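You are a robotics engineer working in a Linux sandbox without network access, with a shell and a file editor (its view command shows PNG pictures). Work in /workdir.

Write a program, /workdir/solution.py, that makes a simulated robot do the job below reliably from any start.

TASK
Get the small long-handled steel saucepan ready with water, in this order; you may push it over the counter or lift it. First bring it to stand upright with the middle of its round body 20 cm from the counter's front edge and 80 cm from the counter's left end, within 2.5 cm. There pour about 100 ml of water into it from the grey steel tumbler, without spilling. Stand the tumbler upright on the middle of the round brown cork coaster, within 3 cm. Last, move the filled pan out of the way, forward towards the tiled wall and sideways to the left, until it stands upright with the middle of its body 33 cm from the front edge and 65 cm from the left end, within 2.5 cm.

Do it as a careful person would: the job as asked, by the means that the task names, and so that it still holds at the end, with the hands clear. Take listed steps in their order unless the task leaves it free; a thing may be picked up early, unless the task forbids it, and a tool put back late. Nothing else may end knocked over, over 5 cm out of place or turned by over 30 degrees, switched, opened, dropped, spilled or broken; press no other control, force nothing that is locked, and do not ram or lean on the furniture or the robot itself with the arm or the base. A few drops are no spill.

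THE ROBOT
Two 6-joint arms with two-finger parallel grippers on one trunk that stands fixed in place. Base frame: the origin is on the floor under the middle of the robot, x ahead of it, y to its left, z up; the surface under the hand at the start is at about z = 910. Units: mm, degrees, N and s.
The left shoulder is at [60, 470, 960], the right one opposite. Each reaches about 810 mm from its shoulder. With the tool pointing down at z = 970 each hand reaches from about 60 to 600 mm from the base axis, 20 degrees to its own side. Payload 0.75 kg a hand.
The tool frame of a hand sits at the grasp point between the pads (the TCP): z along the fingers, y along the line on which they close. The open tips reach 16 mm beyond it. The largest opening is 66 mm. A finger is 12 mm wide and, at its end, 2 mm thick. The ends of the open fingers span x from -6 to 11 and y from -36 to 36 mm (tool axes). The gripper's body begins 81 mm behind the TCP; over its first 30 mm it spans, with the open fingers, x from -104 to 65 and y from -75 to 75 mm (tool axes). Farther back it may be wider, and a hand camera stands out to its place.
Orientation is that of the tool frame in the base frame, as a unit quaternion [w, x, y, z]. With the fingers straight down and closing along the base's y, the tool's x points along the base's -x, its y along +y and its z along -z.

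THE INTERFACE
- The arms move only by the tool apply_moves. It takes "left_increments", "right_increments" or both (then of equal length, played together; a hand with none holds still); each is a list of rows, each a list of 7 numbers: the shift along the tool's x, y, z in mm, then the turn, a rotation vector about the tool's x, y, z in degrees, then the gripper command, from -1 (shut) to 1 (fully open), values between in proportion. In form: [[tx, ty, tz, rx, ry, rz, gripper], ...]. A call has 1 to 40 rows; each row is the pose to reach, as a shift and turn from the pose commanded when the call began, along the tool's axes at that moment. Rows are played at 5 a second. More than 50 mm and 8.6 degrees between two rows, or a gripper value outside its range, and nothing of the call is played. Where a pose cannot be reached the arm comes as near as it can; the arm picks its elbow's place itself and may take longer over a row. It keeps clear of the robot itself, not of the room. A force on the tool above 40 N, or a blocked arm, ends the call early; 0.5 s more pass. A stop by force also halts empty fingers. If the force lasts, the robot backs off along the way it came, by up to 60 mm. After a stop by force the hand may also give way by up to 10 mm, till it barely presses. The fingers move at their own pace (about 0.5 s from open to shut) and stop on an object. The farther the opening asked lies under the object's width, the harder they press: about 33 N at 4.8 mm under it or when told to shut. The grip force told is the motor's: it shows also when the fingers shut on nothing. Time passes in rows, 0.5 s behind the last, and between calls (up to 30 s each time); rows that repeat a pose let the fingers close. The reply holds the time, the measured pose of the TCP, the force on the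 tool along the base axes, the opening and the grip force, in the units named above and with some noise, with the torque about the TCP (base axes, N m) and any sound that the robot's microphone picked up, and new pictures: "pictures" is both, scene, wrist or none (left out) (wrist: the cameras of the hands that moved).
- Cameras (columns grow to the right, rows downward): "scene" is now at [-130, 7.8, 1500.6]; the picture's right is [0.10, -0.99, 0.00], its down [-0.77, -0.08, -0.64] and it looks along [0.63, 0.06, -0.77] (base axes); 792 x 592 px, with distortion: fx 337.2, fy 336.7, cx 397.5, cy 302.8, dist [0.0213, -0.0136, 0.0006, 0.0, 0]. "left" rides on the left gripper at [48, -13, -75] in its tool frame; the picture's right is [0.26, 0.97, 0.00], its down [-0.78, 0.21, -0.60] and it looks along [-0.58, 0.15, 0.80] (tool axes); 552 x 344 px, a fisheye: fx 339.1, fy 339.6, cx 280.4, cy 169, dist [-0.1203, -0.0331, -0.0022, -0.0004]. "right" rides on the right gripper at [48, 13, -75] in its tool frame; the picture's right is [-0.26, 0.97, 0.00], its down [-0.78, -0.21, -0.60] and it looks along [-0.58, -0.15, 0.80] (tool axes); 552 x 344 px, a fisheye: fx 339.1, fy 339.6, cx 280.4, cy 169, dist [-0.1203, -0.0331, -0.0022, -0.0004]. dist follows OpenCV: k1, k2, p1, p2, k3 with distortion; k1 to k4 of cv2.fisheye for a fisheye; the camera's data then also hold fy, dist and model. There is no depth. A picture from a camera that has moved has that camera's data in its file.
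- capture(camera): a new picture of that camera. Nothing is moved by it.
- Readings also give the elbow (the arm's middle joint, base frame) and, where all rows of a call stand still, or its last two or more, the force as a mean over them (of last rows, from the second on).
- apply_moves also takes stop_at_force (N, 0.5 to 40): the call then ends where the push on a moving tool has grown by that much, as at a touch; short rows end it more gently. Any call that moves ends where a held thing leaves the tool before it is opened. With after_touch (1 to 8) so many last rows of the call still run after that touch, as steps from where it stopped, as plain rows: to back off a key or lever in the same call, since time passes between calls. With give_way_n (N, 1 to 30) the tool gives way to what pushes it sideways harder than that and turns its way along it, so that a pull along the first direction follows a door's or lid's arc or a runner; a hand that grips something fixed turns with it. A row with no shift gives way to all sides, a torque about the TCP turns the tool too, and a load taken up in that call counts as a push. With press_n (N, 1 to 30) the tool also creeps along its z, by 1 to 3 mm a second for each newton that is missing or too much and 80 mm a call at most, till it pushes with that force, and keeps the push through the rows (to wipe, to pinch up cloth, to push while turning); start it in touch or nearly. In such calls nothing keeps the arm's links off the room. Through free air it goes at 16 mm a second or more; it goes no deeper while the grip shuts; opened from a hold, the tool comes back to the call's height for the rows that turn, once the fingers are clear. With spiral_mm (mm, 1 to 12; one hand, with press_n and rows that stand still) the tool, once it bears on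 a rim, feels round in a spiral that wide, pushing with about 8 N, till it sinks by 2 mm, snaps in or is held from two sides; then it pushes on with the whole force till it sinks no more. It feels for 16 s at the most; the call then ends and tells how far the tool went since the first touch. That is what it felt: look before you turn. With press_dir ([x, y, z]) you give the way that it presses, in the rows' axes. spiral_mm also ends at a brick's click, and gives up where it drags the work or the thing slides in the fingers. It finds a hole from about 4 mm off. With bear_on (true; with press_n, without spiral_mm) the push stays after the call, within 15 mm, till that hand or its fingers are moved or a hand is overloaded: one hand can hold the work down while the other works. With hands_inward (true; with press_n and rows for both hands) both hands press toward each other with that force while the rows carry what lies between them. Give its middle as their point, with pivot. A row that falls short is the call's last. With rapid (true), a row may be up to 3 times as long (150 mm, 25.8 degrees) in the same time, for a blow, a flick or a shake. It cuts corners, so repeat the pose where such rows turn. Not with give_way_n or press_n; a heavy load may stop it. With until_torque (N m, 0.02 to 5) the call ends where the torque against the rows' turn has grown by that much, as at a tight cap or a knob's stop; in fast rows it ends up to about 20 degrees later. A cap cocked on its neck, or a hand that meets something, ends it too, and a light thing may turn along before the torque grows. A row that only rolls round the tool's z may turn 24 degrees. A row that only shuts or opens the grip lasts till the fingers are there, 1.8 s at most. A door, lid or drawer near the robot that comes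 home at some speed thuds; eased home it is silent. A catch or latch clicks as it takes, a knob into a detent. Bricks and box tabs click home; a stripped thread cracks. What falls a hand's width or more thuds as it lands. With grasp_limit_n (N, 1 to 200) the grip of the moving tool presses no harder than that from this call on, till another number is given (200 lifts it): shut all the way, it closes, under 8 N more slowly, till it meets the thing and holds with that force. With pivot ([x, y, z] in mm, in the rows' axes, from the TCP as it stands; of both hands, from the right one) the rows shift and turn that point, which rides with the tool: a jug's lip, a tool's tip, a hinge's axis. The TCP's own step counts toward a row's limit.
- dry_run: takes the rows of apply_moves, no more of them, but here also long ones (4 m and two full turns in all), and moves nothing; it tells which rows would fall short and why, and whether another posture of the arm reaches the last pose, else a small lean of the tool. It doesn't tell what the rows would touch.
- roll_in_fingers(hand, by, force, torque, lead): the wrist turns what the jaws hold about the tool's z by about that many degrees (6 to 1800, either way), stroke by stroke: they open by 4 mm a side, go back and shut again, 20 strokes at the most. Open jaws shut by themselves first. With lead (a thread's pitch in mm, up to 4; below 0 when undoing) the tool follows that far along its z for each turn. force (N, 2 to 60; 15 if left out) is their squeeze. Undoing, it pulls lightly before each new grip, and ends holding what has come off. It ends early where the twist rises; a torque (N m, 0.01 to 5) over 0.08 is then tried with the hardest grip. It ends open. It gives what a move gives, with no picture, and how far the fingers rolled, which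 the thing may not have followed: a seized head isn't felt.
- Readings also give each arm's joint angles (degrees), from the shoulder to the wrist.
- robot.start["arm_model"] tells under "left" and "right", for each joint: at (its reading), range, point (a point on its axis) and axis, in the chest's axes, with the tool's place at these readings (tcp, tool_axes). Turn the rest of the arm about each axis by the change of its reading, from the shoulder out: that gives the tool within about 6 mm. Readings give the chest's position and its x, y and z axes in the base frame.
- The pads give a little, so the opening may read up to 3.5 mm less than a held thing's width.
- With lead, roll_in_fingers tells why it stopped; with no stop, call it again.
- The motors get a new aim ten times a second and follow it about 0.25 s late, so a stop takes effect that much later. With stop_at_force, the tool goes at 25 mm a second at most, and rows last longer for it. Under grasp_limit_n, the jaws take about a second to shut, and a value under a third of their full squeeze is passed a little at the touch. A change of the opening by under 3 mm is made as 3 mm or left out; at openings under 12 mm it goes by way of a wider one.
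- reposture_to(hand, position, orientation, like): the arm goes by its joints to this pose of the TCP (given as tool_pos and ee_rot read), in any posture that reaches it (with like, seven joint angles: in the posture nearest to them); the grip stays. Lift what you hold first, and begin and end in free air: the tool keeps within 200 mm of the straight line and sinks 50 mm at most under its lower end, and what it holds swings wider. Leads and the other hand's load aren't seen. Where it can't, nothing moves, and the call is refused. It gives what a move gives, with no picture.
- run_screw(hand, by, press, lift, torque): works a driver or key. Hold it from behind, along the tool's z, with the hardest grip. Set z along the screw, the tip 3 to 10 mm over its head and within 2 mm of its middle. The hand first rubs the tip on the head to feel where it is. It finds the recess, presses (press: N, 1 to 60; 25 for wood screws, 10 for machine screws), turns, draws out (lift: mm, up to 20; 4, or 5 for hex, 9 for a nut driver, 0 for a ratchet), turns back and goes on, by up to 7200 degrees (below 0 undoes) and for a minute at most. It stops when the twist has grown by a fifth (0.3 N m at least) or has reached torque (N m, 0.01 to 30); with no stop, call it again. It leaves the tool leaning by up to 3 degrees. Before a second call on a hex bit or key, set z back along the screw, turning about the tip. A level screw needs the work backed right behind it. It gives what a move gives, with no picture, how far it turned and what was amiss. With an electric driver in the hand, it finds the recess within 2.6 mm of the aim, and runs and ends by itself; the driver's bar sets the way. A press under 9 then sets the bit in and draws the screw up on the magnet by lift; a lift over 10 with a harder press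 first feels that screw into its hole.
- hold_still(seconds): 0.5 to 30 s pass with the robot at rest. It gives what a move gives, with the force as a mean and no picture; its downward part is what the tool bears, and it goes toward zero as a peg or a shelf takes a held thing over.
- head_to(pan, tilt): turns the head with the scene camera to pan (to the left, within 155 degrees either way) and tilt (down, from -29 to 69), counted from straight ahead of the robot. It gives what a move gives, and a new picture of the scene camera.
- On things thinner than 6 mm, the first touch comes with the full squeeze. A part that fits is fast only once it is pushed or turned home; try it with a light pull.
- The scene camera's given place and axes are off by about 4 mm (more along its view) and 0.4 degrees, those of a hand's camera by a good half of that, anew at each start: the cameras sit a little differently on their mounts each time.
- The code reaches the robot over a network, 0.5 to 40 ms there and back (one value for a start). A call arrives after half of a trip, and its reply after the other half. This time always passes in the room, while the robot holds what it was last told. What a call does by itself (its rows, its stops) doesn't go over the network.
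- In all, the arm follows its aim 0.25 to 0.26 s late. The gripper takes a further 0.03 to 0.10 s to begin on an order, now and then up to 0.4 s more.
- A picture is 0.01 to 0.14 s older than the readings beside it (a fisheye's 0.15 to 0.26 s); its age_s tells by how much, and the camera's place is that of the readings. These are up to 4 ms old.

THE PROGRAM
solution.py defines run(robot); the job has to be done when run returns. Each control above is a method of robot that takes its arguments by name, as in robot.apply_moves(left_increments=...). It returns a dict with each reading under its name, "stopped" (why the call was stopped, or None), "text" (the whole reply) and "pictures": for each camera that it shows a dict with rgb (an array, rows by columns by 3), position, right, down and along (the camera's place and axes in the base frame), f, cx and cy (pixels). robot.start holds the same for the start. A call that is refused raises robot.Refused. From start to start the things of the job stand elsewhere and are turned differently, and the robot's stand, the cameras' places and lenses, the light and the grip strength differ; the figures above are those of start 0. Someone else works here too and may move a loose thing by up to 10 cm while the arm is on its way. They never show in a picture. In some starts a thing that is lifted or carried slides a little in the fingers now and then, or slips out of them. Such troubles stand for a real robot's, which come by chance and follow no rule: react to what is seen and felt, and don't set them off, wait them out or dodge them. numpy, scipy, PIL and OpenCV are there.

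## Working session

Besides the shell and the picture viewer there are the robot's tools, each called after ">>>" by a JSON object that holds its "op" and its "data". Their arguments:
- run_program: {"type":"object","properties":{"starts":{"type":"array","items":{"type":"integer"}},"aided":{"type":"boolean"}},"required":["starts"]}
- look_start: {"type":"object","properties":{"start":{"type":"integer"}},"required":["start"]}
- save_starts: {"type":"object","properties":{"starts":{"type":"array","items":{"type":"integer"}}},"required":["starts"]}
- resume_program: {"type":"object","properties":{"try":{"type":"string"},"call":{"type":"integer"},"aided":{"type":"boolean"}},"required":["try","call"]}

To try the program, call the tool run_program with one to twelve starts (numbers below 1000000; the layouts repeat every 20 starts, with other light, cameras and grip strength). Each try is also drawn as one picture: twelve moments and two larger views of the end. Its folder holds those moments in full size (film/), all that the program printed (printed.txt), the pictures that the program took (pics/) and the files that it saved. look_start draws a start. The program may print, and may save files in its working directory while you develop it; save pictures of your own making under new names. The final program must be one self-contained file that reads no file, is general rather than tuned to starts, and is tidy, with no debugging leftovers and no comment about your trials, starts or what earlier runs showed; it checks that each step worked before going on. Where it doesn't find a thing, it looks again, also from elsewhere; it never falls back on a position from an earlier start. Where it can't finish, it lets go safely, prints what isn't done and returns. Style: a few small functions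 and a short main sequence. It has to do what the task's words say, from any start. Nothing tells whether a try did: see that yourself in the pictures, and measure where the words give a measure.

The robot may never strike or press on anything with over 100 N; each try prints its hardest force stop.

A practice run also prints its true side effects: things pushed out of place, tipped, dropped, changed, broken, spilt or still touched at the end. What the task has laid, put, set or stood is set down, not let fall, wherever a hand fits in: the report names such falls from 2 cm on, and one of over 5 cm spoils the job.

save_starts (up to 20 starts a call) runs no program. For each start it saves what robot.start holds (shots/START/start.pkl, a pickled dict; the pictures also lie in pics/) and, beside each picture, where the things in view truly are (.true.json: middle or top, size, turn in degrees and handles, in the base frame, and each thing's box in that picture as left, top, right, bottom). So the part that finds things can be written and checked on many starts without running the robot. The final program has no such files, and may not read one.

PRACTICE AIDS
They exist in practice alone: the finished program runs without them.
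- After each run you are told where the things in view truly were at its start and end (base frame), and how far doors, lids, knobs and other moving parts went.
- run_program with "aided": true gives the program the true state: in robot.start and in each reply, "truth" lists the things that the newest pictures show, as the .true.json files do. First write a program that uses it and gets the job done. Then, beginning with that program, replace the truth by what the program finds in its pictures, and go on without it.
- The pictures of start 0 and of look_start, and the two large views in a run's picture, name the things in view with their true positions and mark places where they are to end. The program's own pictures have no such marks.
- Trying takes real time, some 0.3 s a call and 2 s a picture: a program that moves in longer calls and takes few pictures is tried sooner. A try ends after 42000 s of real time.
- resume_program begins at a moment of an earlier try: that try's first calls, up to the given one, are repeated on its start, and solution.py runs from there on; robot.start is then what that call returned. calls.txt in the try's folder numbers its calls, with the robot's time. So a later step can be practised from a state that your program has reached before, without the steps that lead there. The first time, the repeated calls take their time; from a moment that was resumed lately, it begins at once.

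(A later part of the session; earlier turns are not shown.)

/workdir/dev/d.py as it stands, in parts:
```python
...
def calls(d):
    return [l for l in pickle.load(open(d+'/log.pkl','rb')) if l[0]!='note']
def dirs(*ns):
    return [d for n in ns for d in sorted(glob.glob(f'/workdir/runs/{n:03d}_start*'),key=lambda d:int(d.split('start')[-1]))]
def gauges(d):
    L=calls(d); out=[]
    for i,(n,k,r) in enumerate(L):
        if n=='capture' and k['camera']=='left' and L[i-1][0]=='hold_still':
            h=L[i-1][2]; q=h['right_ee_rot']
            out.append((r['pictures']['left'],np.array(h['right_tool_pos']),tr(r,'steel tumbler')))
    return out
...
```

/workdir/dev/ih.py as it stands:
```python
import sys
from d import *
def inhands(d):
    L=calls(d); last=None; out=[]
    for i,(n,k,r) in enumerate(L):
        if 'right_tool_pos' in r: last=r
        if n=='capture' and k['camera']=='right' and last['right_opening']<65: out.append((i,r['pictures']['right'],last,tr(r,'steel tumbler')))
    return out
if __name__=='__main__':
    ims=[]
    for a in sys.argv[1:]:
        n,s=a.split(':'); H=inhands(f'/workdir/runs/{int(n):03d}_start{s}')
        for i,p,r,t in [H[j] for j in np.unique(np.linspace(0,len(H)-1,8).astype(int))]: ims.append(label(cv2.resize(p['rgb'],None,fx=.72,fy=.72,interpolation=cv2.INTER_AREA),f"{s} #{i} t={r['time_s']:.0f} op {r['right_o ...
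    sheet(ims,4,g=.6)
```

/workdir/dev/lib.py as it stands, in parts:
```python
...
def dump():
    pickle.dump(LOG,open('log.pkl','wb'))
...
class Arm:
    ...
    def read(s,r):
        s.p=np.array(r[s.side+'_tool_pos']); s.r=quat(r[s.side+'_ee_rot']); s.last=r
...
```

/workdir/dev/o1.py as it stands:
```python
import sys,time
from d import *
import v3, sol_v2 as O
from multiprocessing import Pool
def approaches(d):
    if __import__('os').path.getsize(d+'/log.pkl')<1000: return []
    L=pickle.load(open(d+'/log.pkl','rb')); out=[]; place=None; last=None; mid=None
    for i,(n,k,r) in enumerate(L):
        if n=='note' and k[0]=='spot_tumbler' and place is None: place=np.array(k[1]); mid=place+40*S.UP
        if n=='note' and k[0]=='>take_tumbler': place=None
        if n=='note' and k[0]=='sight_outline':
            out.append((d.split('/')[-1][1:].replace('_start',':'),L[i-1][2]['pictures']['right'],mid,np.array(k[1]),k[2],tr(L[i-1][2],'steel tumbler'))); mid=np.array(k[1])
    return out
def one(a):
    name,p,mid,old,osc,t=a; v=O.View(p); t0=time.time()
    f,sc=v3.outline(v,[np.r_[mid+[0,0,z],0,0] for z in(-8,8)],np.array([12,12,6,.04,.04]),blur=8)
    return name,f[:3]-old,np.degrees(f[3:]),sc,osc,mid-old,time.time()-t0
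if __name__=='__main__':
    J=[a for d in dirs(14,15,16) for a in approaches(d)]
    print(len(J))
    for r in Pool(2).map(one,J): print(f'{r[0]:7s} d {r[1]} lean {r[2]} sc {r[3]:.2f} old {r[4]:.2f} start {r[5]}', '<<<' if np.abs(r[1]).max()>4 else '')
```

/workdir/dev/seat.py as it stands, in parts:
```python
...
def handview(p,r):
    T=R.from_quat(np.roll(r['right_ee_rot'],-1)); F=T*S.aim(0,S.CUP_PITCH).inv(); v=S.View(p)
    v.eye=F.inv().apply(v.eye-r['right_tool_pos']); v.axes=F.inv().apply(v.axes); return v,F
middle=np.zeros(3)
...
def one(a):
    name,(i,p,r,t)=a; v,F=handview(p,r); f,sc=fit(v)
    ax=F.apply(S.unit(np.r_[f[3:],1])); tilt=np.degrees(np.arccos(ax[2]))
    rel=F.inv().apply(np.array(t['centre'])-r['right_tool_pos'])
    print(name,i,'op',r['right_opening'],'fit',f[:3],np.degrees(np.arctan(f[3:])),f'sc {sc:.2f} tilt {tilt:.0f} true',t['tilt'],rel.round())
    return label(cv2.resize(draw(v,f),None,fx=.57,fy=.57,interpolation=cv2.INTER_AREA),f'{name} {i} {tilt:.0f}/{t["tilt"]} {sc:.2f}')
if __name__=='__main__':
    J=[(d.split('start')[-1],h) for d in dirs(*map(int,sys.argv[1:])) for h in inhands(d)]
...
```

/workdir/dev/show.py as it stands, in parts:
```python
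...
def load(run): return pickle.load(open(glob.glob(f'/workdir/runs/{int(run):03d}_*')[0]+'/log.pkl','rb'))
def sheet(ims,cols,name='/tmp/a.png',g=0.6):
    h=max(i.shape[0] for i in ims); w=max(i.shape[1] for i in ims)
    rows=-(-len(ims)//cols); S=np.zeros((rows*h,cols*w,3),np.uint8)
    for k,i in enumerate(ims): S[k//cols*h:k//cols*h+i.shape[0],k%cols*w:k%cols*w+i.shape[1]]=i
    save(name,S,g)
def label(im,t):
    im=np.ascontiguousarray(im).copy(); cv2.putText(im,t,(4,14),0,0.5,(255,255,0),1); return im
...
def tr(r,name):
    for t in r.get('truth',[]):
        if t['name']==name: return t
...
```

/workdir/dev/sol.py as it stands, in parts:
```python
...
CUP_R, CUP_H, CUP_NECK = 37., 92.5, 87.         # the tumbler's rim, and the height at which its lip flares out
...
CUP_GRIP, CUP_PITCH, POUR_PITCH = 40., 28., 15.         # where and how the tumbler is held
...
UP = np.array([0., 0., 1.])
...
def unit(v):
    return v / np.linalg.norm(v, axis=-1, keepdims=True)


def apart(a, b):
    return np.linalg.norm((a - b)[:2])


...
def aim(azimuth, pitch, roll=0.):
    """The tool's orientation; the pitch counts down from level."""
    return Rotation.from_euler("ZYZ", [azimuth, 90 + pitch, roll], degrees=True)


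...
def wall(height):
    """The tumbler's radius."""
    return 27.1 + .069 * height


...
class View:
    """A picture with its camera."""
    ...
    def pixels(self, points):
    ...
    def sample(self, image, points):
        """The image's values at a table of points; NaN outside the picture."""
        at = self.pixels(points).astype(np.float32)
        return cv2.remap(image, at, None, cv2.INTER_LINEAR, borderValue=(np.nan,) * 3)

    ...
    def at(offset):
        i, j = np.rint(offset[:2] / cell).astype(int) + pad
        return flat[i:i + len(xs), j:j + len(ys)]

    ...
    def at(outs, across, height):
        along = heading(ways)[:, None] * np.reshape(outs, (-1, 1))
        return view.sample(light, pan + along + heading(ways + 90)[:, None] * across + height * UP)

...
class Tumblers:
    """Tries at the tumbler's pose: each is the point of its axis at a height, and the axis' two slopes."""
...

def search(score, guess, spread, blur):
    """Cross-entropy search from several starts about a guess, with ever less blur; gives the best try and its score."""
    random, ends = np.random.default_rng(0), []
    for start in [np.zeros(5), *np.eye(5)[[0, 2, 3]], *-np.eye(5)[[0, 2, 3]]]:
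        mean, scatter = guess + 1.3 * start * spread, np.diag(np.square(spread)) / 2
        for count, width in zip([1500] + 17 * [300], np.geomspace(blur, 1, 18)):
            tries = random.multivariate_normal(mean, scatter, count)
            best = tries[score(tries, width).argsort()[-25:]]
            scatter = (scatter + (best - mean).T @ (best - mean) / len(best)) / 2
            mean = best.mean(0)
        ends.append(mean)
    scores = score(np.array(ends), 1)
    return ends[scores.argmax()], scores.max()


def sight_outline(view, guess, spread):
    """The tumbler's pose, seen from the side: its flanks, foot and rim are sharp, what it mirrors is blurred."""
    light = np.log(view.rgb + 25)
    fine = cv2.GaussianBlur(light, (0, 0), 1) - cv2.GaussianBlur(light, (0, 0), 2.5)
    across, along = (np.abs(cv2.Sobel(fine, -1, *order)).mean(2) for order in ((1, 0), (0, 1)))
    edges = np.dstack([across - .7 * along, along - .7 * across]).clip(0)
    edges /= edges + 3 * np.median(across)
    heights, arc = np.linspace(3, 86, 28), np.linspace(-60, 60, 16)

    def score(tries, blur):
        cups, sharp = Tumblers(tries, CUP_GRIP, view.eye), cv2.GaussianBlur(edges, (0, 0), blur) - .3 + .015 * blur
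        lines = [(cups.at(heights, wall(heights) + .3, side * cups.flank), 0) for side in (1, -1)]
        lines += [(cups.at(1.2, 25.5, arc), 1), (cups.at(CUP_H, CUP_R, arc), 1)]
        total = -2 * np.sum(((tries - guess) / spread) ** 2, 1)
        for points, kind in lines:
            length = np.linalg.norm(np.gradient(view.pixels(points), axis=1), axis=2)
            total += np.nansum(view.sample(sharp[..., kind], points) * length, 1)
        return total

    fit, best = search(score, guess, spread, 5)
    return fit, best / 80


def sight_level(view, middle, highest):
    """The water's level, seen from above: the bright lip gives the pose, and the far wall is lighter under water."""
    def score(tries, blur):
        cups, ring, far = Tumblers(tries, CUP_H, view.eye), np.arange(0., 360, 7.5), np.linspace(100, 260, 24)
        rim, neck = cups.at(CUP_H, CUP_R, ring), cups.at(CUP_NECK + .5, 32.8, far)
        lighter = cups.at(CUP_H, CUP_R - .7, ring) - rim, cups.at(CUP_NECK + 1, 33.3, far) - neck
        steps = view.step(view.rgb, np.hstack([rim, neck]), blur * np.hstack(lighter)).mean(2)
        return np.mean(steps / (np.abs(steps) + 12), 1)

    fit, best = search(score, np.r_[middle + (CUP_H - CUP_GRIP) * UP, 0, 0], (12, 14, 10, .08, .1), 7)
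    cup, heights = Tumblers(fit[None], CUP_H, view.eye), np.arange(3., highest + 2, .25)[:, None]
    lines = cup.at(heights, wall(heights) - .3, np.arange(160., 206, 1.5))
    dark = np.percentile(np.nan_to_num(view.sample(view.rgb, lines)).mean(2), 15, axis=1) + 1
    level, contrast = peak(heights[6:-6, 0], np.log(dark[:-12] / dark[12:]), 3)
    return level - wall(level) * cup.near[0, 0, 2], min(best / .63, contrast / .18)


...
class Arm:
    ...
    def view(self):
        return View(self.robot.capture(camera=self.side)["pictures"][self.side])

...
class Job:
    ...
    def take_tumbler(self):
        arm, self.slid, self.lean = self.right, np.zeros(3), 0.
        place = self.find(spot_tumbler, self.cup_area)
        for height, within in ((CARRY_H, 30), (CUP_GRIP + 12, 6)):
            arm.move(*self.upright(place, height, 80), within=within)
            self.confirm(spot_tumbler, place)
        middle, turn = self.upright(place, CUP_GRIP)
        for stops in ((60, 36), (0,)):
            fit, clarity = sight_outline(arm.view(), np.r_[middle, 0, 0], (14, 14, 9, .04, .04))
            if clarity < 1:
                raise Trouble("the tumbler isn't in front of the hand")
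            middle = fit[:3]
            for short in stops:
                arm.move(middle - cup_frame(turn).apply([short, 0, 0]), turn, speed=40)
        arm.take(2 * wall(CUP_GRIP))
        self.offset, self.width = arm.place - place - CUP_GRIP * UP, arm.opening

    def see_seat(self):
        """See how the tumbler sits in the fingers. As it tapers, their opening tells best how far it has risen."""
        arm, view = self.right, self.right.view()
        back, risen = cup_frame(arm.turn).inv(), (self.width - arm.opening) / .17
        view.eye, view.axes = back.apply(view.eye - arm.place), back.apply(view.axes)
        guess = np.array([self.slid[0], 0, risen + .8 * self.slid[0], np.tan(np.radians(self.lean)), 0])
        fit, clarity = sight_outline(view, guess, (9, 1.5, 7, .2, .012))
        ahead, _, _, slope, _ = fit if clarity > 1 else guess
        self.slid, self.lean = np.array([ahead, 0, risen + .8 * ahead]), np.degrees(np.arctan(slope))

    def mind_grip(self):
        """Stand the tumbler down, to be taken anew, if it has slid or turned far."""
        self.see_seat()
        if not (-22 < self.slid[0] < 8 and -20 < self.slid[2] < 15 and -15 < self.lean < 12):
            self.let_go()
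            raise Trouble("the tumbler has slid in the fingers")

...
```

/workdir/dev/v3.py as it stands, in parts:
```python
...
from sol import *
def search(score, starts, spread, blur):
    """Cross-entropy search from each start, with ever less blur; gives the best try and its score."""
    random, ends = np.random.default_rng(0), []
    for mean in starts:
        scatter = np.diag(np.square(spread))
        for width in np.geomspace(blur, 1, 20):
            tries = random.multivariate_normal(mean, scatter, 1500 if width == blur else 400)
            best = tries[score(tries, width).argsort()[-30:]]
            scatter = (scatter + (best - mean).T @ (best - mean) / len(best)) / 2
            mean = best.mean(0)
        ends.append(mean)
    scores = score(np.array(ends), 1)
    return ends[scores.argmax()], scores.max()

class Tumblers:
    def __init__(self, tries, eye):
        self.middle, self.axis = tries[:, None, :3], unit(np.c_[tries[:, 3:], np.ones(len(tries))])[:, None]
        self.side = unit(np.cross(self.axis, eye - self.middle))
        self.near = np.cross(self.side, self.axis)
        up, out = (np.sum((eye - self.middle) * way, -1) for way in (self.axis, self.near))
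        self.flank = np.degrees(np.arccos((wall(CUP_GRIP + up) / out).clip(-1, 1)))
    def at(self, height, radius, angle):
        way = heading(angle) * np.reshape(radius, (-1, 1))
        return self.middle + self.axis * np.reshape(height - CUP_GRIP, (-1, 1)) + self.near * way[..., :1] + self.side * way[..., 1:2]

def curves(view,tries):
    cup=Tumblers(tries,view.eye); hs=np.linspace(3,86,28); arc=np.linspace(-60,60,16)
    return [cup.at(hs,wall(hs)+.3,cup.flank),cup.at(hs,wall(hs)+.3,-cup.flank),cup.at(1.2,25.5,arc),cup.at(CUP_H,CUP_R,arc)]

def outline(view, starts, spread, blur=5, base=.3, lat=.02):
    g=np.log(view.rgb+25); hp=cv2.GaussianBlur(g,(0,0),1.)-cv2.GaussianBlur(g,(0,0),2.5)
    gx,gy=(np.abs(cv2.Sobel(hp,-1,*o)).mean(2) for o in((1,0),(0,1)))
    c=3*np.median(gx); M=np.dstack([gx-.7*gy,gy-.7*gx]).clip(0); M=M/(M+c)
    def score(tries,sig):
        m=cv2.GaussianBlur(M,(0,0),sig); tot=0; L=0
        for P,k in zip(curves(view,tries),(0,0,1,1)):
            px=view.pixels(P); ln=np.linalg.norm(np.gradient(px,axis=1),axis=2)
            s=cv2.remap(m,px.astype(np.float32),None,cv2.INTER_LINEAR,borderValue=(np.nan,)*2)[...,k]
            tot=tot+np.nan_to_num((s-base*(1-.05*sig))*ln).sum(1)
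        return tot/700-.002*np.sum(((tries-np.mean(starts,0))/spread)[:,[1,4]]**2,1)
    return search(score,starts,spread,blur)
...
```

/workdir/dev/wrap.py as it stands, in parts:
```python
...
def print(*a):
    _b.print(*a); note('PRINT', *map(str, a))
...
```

```bash
cd /workdir/dev; cat > sb.py <<'E'
"seat bench"
import sys,os
from d import *
from seat import handview
def collect(*runs):
    out=[]
    for d in dirs(*runs):
        L=pickle.load(open(d+'/log.pkl','rb')); last=None; op0=None; held=False; j=0
        for i,(n,k,r) in enumerate(L):
            if n=='note': continue
            j+=1
            if 'right_tool_pos' in r:
                last=r; h=r['right_opening']<65
                if h and not held: op0=r['right_opening']
                held=h
            if n=='capture' and k['camera']=='right' and held:
                fit=L[i+1][1][1:] if L[i+1][0]=='note' and L[i+1][1][0]=='sight_outline' else None
                v,F=handview(r['pictures']['right'],last); t=tr(r,'steel tumbler')
                out.append(dict(name=d.split('/')[-1][1:].replace('_start',':')+f'#{j-1}',p=r['pictures']['right'],r={k:v for k,v in last.items() if k.startswith('right_')},F=F,op0=op0,fit=fit,t=t))
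    return out
def lines(view,f):
    c=S.Tumblers(np.array(f)[None],40,view.eye); hs=np.linspace(3,86,28); arc=np.linspace(-60,60,16)
    return np.hstack([c.at(hs,S.wall(hs)+.3,c.flank),c.at(hs,S.wall(hs)+.3,-c.flank),c.at(1.2,25.5,arc),c.at(92.5,37,arc)])[0]
def draw(view,fs,g=.6):
    im=(255*(view.rgb/255)**g).astype(np.uint8).copy()
    for f,col in zip(fs,[(255,0,0),(0,255,0),(0,120,255)]):
        for u,v in view.pixels(lines(view,f)): cv2.circle(im,(int(round(u)),int(round(v))),1,col,-1)
    return im
def tilt(b,f): return np.degrees(np.arccos(b['F'].apply(S.unit(np.r_[f[3:],1]))[2]))
if __name__=='__main__':
    B=collect(16,18); pickle.dump(B,open('/tmp/sb.pkl','wb')); print(len(B))
    ims=[]
    for b in B:
        if b['fit'] is None: continue
        f=np.array(b['fit'][0])/[1,1,1,57.3,57.3]; tl=tilt(b,f)
        if abs(tl-b['t']['tilt'])>4.5 or b['name'].startswith('18:147'):
            print(b['name'],b['fit'],round(tl),b['t']['tilt'])
            if abs(tl-b['t']['tilt'])>4.5: ims.append(label(draw(handview(b['p'],b['r'])[0],[f]),f"{b['name']} {tl:.0f}/{b['t']['tilt']}"))
    sheet(ims[:12],3)
E
python sb.py
```

```text
174
18:147#18 (array([-0.5,  0.2,  2.9, -5.9, -0.2]), 2.17) 6 2
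18:147#20 (array([-0.5,  1.1,  4. , -5.6, -0.6]), 1.87) 3 2
18:147#44 (array([-0.4,  1.2,  3.1, -6. , -0.5]), 1.78) 1 4
18:147#47 (array([ 0.5,  1.2,  1.1, -6.1, -0.6]), 1.82) 0 4
18:147#52 (array([-0.8, -0.3,  5.9, -9.8,  0.2]), 2.6) 3 3
18:147#58 (array([ -5.5,   1.5,   5.4, -24.6,   1.4]), 1.38) 37 25
18:147#62 (array([ -4.7,  -0.6,  10.1, -49.9,   0.3]), 1.67) 17 26
18:147#64 (array([ -6.5,  -0.3,  10.6, -47.9,  -0.1]), 1.75) 13 29
```

View /tmp/a.png

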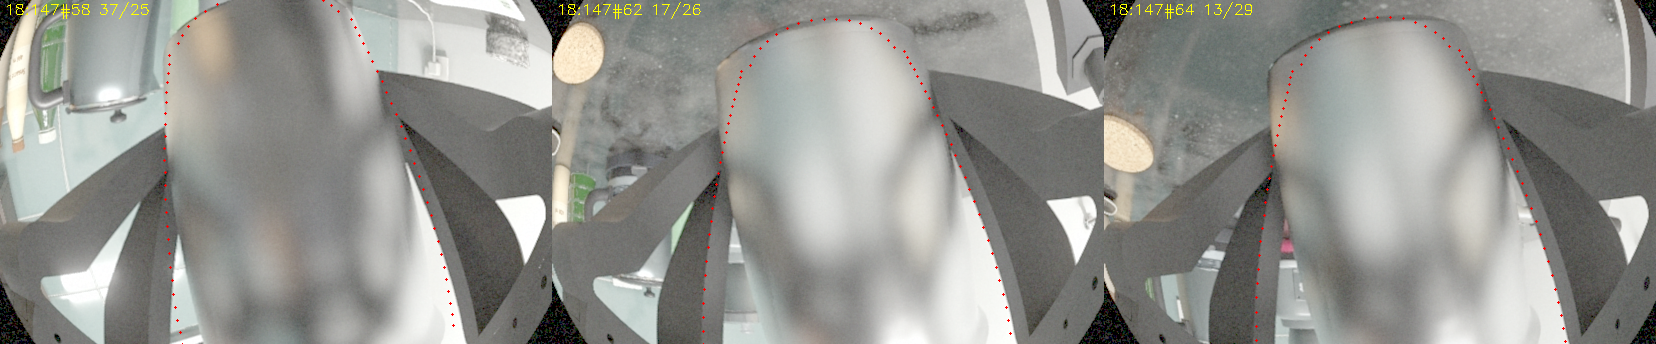

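```bash
cd /workdir/dev; cat > f1.py <<'E'
from sb import *
from scipy.spatial.transform import Rotation as R
B=pickle.load(open('/tmp/sb.pkl','rb')); D={b['name']:b for b in B}
print([n for n in D if n.startswith(('16:28','16:169','18:28','18:41'))])
ims=[]
for n in ('18:147#62','16:28#111','16:169#127','16:62#18'):
    b=D[n]; v=S.View(b['p']); T=R.from_quat(np.roll(b['r']['right_ee_rot'],-1)); v.eye=T.inv().apply(v.eye-b['r']['right_tool_pos']); v.axes=T.inv().apply(v.axes)
    im=cv2.resize((255*(v.rgb/255)**.45).astype(np.uint8),None,fx=1.5,fy=1.5)
    for s in (1,-1):
        for x,col in ((-12,(255,0,0)),(0,(0,255,0)),(12,(0,120,255)),(24,(255,255,0))):
            P=np.array([[x,s*b['r']['right_opening']/2,z] for z in range(-70,17,10)],float)
            for u,w in v.pixels(P)*1.5+.25: cv2.circle(im,(int(round(u)),int(round(w))),2,col,-1)
    ims.append(label(im,n))
sheet(ims,2)
E
python f1.py
```

```text
['16:28#17', '16:28#20', '16:28#22', '16:28#42', '16:28#56', '16:28#76', '16:28#92', '16:28#97', '16:28#111', '16:28#129', '16:28#146', '16:28#162', '16:28#179', '16:28#195', '16:169#16', '16:169#18', '16:169#42', '16:169#56', '16:169#61', '16:169#72', '16:169#75', '16:169#91', '16:169#107', '16:169#111', '16:169#124', '16:169#127', '16:169#140', '16:169#145', '18:28#19', '18:28#21', '18:28#41', '18:28#44', '18:28#49', '18:28#56', '18:28#65', '18:28#71', '18:28#80', '18:28#83', '18:28#85', '18:28#115', '18:28#117', '18:28#122', '18:28#129', '18:28#135', '18:28#137', '18:41#19', '18:41#21', '18:41#23', '18:41#25', '18:41#53', '18:41#55', '18:41#65', '18:41#86', '18:41#89', '18:41#93', '18:41#99', '18:41#109', '18:41#117', '18:41#119', '18:41#121', '18:41#148', '18:41#150', '18:41#156', '18:41#158']
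```

View /tmp/a.png

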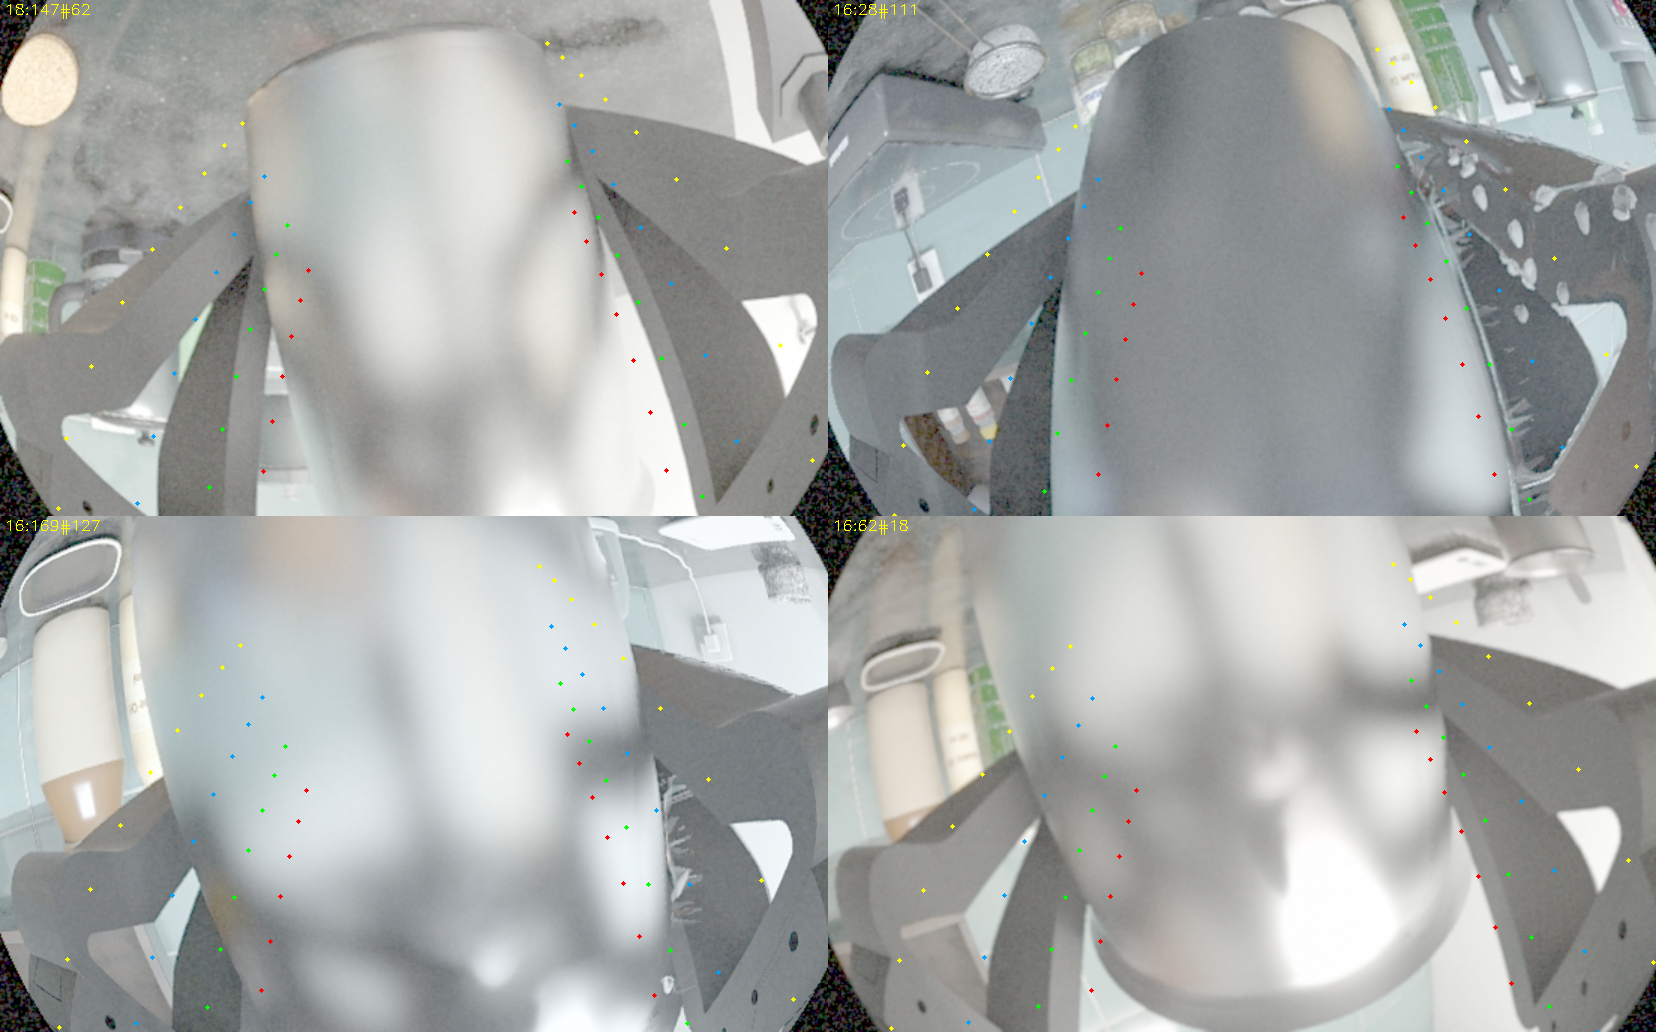

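```bash
cd /workdir/dev; cat > f2.py <<'E'
from sb import *
from multiprocessing import Pool
from sol import Tumblers,wall,CUP_GRIP,CUP_H,CUP_R,search,aim,CUP_PITCH
B=pickle.load(open('/tmp/sb.pkl','rb'))
def scorer(view,guess,spread,op,mask,inner):
    light = np.log(view.rgb + 25)
    fine = cv2.GaussianBlur(light, (0, 0), 1) - cv2.GaussianBlur(light, (0, 0), 2.5)
    across, along = (np.abs(cv2.Sobel(fine, -1, *order)).mean(2) for order in ((1, 0), (0, 1)))
    edges = np.dstack([across - .7 * along, along - .7 * across]).clip(0)
    edges /= edges + 3 * np.median(across)
    ins=cv2.dilate((cv2.GaussianBlur(edges[...,0].copy(),(0,0),1.5)-.45).clip(0),np.ones((3,21),np.uint8))
    if mask:
      for s in (1,-1):
        face=aim(0,CUP_PITCH).apply([[x,s*op/2,z] for x,z in mask])
        cv2.fillPoly(edges,[view.pixels(face).astype(np.int32)],(.3,.3))
    heights, arc = np.linspace(3, 86, 28), np.linspace(-60, 60, 16)
    def score(tries, blur):
        cups, sharp = Tumblers(tries, CUP_GRIP, view.eye), cv2.GaussianBlur(edges, (0, 0), blur) - .3 + .015 * blur
        lines = [(cups.at(heights, wall(heights) + .3, side * cups.flank), 0) for side in (1, -1)]
        lines += [(cups.at(1.2, 25.5, arc), 1), (cups.at(CUP_H, CUP_R, arc), 1)]
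        total = -2 * np.sum(((tries - guess) / spread) ** 2, 1)
        for points, kind in lines:
            length = np.linalg.norm(np.gradient(view.pixels(points), axis=1), axis=2)
            total += np.nansum(view.sample(sharp[..., kind], points) * length, 1)
        if inner:
            for side in (1,-1):
                points=cups.at(heights, wall(heights), side * cups.flank*.55)
                total -= inner*np.nansum(view.sample(ins, points) * np.linalg.norm(np.gradient(view.pixels(points), axis=1), axis=2), 1)
        return total
    return score
M=[(-9,-24),(2,-24),(1,-50),(0,-68),(-14,-68),(-12,-50)]
def modes(a):
    b,mask,inner=a
    v,F=handview(b['p'],b['r']); op=b['r']['right_opening']; risen=(b['op0']-op)/.17
    guess=np.array([-5,0,risen-4,0,0]); spread=np.array((10,1.5,7,.25,.012)); sc=scorer(v,guess,spread,op,mask,inner)
    random=np.random.default_rng(0); ends=[]
    for lean,x in ((-.9,-8),(-.45,-5),(-.2,-3),(0,0),(0,-10),(.2,-20),(.2,-5),(.45,-15)):
        mean,scatter=guess*[0,1,1,0,0]+[x,0,0,lean,0],np.diag(np.square([5,1.5,5,.08,.012]))
        for count, width in zip([1000] + 13 * [250], np.geomspace(4, 1, 14)):
            tries = random.multivariate_normal(mean, scatter, count)
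            best = tries[sc(tries, width).argsort()[-25:]]
            scatter = (scatter + (best - mean).T @ (best - mean) / len(best)) / 2
            mean = best.mean(0)
        ends.append(mean)
    ends=np.array(ends); return ends,sc(ends,1)
if __name__=='__main__':
    BB=B[::2]+[b for b in B if b['name'] in('18:147#58','18:147#62','18:147#64','16:62#18','16:62#45')]
    for mask,inner in ((None,0),(M,0),(None,1),(M,1)):
        O=Pool(2).map(modes,[(b,mask,inner) for b in BB]); res=[]
        for b,(e,s) in zip(BB,O):
            k=s.argmax(); lean=np.degrees(np.arctan(e[:,3])); far=np.abs(lean-lean[k])>12
            res.append((s[k]-(s[far].max() if far.any() else 0),b['name'],round(lean[k]),round(s[k]),round(tilt(b,e[k])-b['t']['tilt'])))
        print('mask',bool(mask),'inner',inner,'wrong',[r[1:] for r in res if abs(r[4])>5],'\n   margins',[(round(r[0]),*r[1:]) for r in sorted(res)[:6]],'minscore',sorted(r[3] for r in res)[:5])
E
time python f2.py
```

```text
mask False inner 0 wrong [] 
   margins [(20, '18:147#62', -3, 138, -5), (20, '18:147#62', -3, 138, -5), (27, '16:28#17', 0, 141, 2), (29, '18:25#110', -9, 139, 1), (39, '18:147#58', -10, 146, 0), (42, '16:62#83', 9, 160, -1)] minscore [110, 120, 121, 123, 134]
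mask True inner 0 wrong [('18:28#83', -20, 117, -6)] 
   margins [(44, '16:147#42', 5, 196, -3), (47, '18:169#18', -2, 190, 1), (49, '18:28#21', 0, 171, -4), (52, '18:147#58', -10, 143, 0), (61, '16:28#17', 0, 140, 2), (64, '18:25#110', -9, 125, 2)] minscore [109, 110, 117, 120, 120]
mask False inner 1 wrong [] 
   margins [(45, '16:147#42', 5, 192, -3), (49, '18:147#62', -3, 139, -5), (49, '18:147#62', -3, 139, -5), (66, '18:25#85', -1, 111, 1), (69, '16:28#17', 0, 140, 2), (71, '18:147#64', -3, 157, -5)] minscore [111, 118, 119, 128, 139]
mask True inner 1 wrong [('18:28#83', -20, 114, -6)] 
   margins [(49, '16:147#42', 5, 196, -3), (86, '18:147#58', -10, 144, 0), (104, '18:25#85', -1, 110, 0), (104, '18:25#110', -9, 124, 2), (105, '18:35#18', -4, 160, 1), (111, '18:147#62', -3, 139, -5)] minscore [91, 110, 114, 119, 120]
real	2m16.449s
user	4m20.861s
sys	0m0.486s
```

```bash
cd /workdir/dev; python - <<'E'
s=open('sol.py').read()
def rep(a,b):
    global s
    assert s.count(a)==1,a
    s=s.replace(a,b)
a=s.index('def search('); b=s.index('def sight_level(')
s=s[:a]+'''def search(score, starts, spread, blur):
    """Cross-entropy search from each start, with ever less blur; gives the best try and its score."""
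    random, ends = np.random.default_rng(0), []
    for mean in starts:
        scatter = np.diag(np.square(spread))
        for count, width in zip([1500] + 17 * [300], np.geomspace(blur, 1, 18)):
            tries = random.multivariate_normal(mean, scatter, count)
            best = tries[score(tries, width).argsort()[-25:]]
            scatter = (scatter + (best - mean).T @ (best - mean) / len(best)) / 2
            mean = best.mean(0)
        ends.append(mean)
    scores = score(np.array(ends), 1)
    return ends[scores.argmax()], scores.max()


def sight_outline(view, starts, spread):
    """The tumbler's pose, seen from the side: its flanks, foot and rim are sharp, and all within them is blurred."""
    light = np.log(view.rgb + 25)
    fine = cv2.GaussianBlur(light, (0, 0), 1) - cv2.GaussianBlur(light, (0, 0), 2.5)
    across, along = (np.abs(cv2.Sobel(fine, -1, *order)).mean(2) for order in ((1, 0), (0, 1)))
    edges = np.dstack([across - .7 * along, along - .7 * across]).clip(0)
    edges /= edges + 3 * np.median(across)
    band = np.ones((3, int(1700 / apart(view.eye, starts[0][:3]))))
    clutter = cv2.dilate((cv2.GaussianBlur(edges, (0, 0), 1.5)[..., 0] - .45).clip(0), band)
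    heights, arc = np.linspace(3, 86, 28), np.linspace(-60, 60, 16)

    def trace(image, points):
        return np.nansum(view.sample(image, points) * np.linalg.norm(np.gradient(view.pixels(points), axis=1), axis=2), 1)

    def score(tries, blur):
        cups, sharp = Tumblers(tries, CUP_GRIP, view.eye), cv2.GaussianBlur(edges, (0, 0), blur) - .3 + .015 * blur
        total = trace(sharp[..., 1], cups.at(1.2, 25.5, arc)) + trace(sharp[..., 1], cups.at(CUP_H, CUP_R, arc))
        for flank in (cups.flank, -cups.flank):
            total += trace(sharp[..., 0], cups.at(heights, wall(heights) + .3, flank))
            total -= 2 * trace(clutter, cups.at(heights, wall(heights), .55 * flank))
        return total - np.sum(((tries[:, None] - starts) / spread) ** 2, 2).min(1)

    fit, best = search(score, np.array(starts), spread, 4.5)
    return fit, best / 80


'''+s[b:]
rep('''    fit, best = search(score, np.r_[middle + (CUP_H - CUP_GRIP) * UP, 0, 0], (12, 14, 10, .08, .1), 7)
''','''    starts = [np.r_[middle + [x, y, CUP_H - CUP_GRIP], 0, 0] for x in (-9, 9) for y in (-9, 9)]
    fit, best = search(score, starts, (9, 9, 10, .08, .08), 7)
''')
rep('''            fit, clarity = sight_outline(arm.view(), np.r_[middle, 0, 0], (14, 14, 9, .04, .04))
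''','''            starts = [np.r_[middle + [x, y, 0], 0, 0] for x in (-10, 10) for y in (-10, 10)]
            fit, clarity = sight_outline(arm.view(), starts, (10, 10, 8, .04, .04))
''')
a=s.index("        guess = np.array([self.slid[0]"); b=s.index('    def mind_grip(')
s=s[:a]+'''        starts = [[x, 0, risen + .8 * x, slope, 0] for x in (-2, -15) for slope in (-.6, -.3, 0, .3)]
        (ahead, _, _, slope, _), clarity = sight_outline(view, starts, (6, 1.5, 6, .1, .012))
        if clarity > 1:
            self.slid, self.lean = np.array([ahead, 0, risen + .8 * ahead]), np.degrees(np.arctan(slope))

'''+s[b:]
open('sol.py','w').write(s)
E
cat > o3.py <<'E'
import sys,time
from sb import *
from o1 import approaches
from multiprocessing import Pool
def one(a):
    name,p,mid,old,osc,t=a; v=S.View(p); t0=time.time()
    go=lambda m:S.sight_outline(v,[np.r_[m+[x,y,0],0,0] for x in (-10,10) for y in (-10,10)],(10,10,8,.04,.04))
    f,sc=go(mid); dt=time.time()-t0
    side=np.cross(S.unit((old-v.eye)*[1,1,0]),S.UP); n=go(old+70*side)
    return name,f[:3]-old,sc,(int(S.apart(n[0][:3],old)),round(float(n[1]),2)),dt
def two(b):
    v,F=handview(b['p'],b['r']); risen=(b['op0']-b['r']['right_opening'])/.17; t0=time.time()
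    f,sc=S.sight_outline(v,[[x,0,risen+.8*x,s,0] for x in (-2,-15) for s in (-.6,-.3,0,.3)],(6,1.5,6,.1,.012))
    return f,sc,time.time()-t0
if __name__=='__main__':
    J=[a for d in dirs(14,15) for a in approaches(d)]
    for r in Pool(2).map(one,J): (np.abs(r[1]).max()>2 or r[2]<1.9 or r[3][1]>.7) and print(f'{r[0]:7s} d {r[1]} sc {r[2]:.2f} null {r[3]} {r[4]:.1f}s')
    B=pickle.load(open('/tmp/sb.pkl','rb')); O=Pool(2).map(two,B); e=np.array([tilt(b,o[0])-b['t']['tilt'] for b,o in zip(B,O)])
    print('time',O[0][2],'err sd',e.std(),'max',np.abs(e).max())
    for b,o,x in zip(B,O,e):
        if abs(x)>4.5 or o[1]<1.5: print(b['name'],o[0][:3],round(np.degrees(np.arctan(o[0][3]))),f'{o[1]:.2f} err {x:.0f}')
E
python o3.py
```

```text
14:1    d [-0.   0.5  0.6] sc 1.86 null (62, -0.03) 0.9s
14:10   d [-9.5 -2.8 -4.4] sc 1.21 null (79, 0.29) 0.9s
14:13   d [0.7 0.6 0.4] sc 2.32 null (0, 1.94) 0.9s
14:14   d [0.6 0.8 0.4] sc 3.33 null (64, 0.72) 0.9s
15:104  d [3.  1.7 1.2] sc 1.92 null (69, -0.19) 0.9s
time 1.4033122062683105 err sd 2.681423855792994 max 26.092497818554932
16:147#18 [ -6.2   0.3 -31.5] 3 3.14 err -5
16:147#42 [-25.7  -0.4 -34.7] -33 3.35 err 26
16:147#48 [-10.7  -0.1 -10. ] 4 2.33 err -5
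18:25#85 [-1.1  0.6  2.3] -1 1.43 err 0
18:25#110 [-2.2  1.7 11.9] -13 1.98 err 6
18:28#21 [-0.4 -0.6  1.6] -1 2.31 err -5
18:147#64 [ 0.6 -0.2 12. ] -3 2.02 err -5
```

```bash
cd /workdir/dev; cat > o4.py <<'E'
from o3 import *
B=pickle.load(open('/tmp/sb.pkl','rb')); D={b['name']:b for b in B}; ims=[]
for n in sys.argv[1:]:
    b=D[n]; f,sc,_=two(b); ims.append(label(draw(handview(b['p'],b['r'])[0],[f]),f"{n} {f[:3]} {np.degrees(np.arctan(f[3])):.0f} {sc:.2f} {tilt(b,f):.0f}/{b['t']['tilt']}"))
sheet(ims,3)
E
python o4.py 16:147#42 18:25#110 18:147#64
```

```text
(no output)
```

View /tmp/a.png

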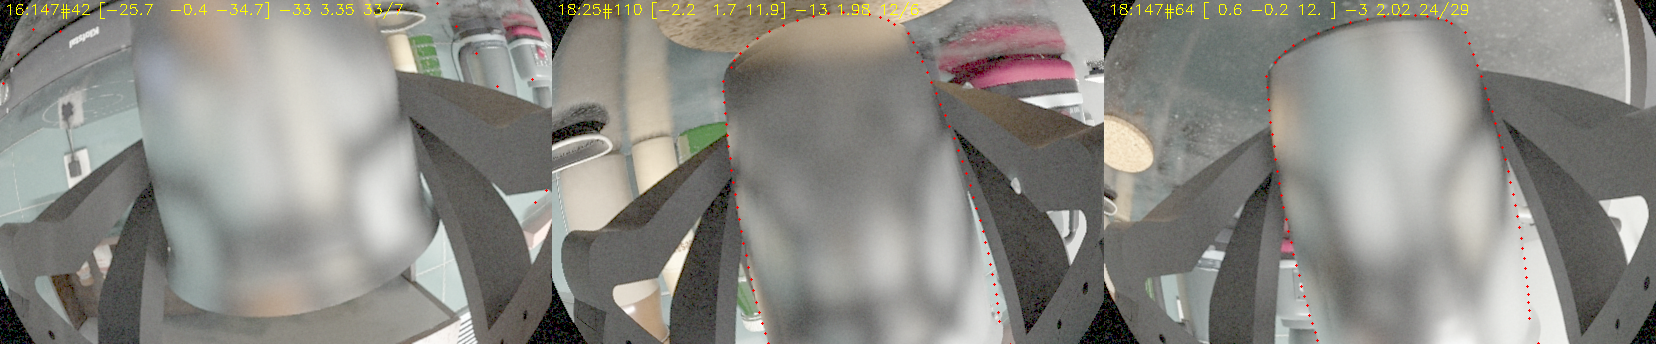

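```bash
cd /workdir/dev; python - <<'E'
s=open('sol.py').read()
def rep(a,b):
    global s
    assert s.count(a)==1,a
    s=s.replace(a,b)
rep('''        return np.nansum(view.sample(image, points) * np.linalg.norm(np.gradient(view.pixels(points), axis=1), axis=2), 1)
''','''        lengths = np.linalg.norm(np.gradient(view.pixels(points), axis=1), axis=2)
        return np.nansum(view.sample(image, points) * lengths.clip(0, 16), 1)
''')
rep('''            self.slid, self.lean = np.array([ahead, 0, risen + .8 * ahead]), np.degrees(np.arctan(slope))
''','''            self.slid = np.array([ahead, 0, risen + .8 * ahead])
            self.lean += np.clip(np.degrees(np.arctan(slope)) - self.lean, -12, 12)     # more takes a second look
''')
open('sol.py','w').write(s)
E
python o3.py; cat sol.py wrap.py > ../solution.py
```

```text
14:1    d [-0.   0.5  0.6] sc 1.86 null (62, -0.03) 0.8s
14:10   d [-9.5 -2.8 -4.4] sc 1.21 null (79, 0.29) 0.8s
14:13   d [0.7 0.6 0.4] sc 2.32 null (0, 1.94) 0.8s
14:14   d [0.6 0.8 0.4] sc 3.33 null (64, 0.72) 0.8s
15:104  d [3.  1.7 1.2] sc 1.92 null (69, -0.19) 0.7s
time 1.2600159645080566 err sd 1.8089666680510281 max 6.274919215875238
16:147#18 [ -6.3   0.3 -31.5] 3 2.69 err -5
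16:147#42 [ -6.4   0.8 -31.2] 3 2.02 err -5
16:147#48 [-10.7  -0.1 -10. ] 4 2.33 err -5
18:25#85 [-1.1  0.6  2.3] -1 1.43 err 0
18:25#110 [-2.2  1.7 11.9] -13 1.98 err 6
18:28#21 [-0.4 -0.6  1.6] -1 2.31 err -5
18:147#64 [ 0.6 -0.2 12. ] -3 2.00 err -5
```

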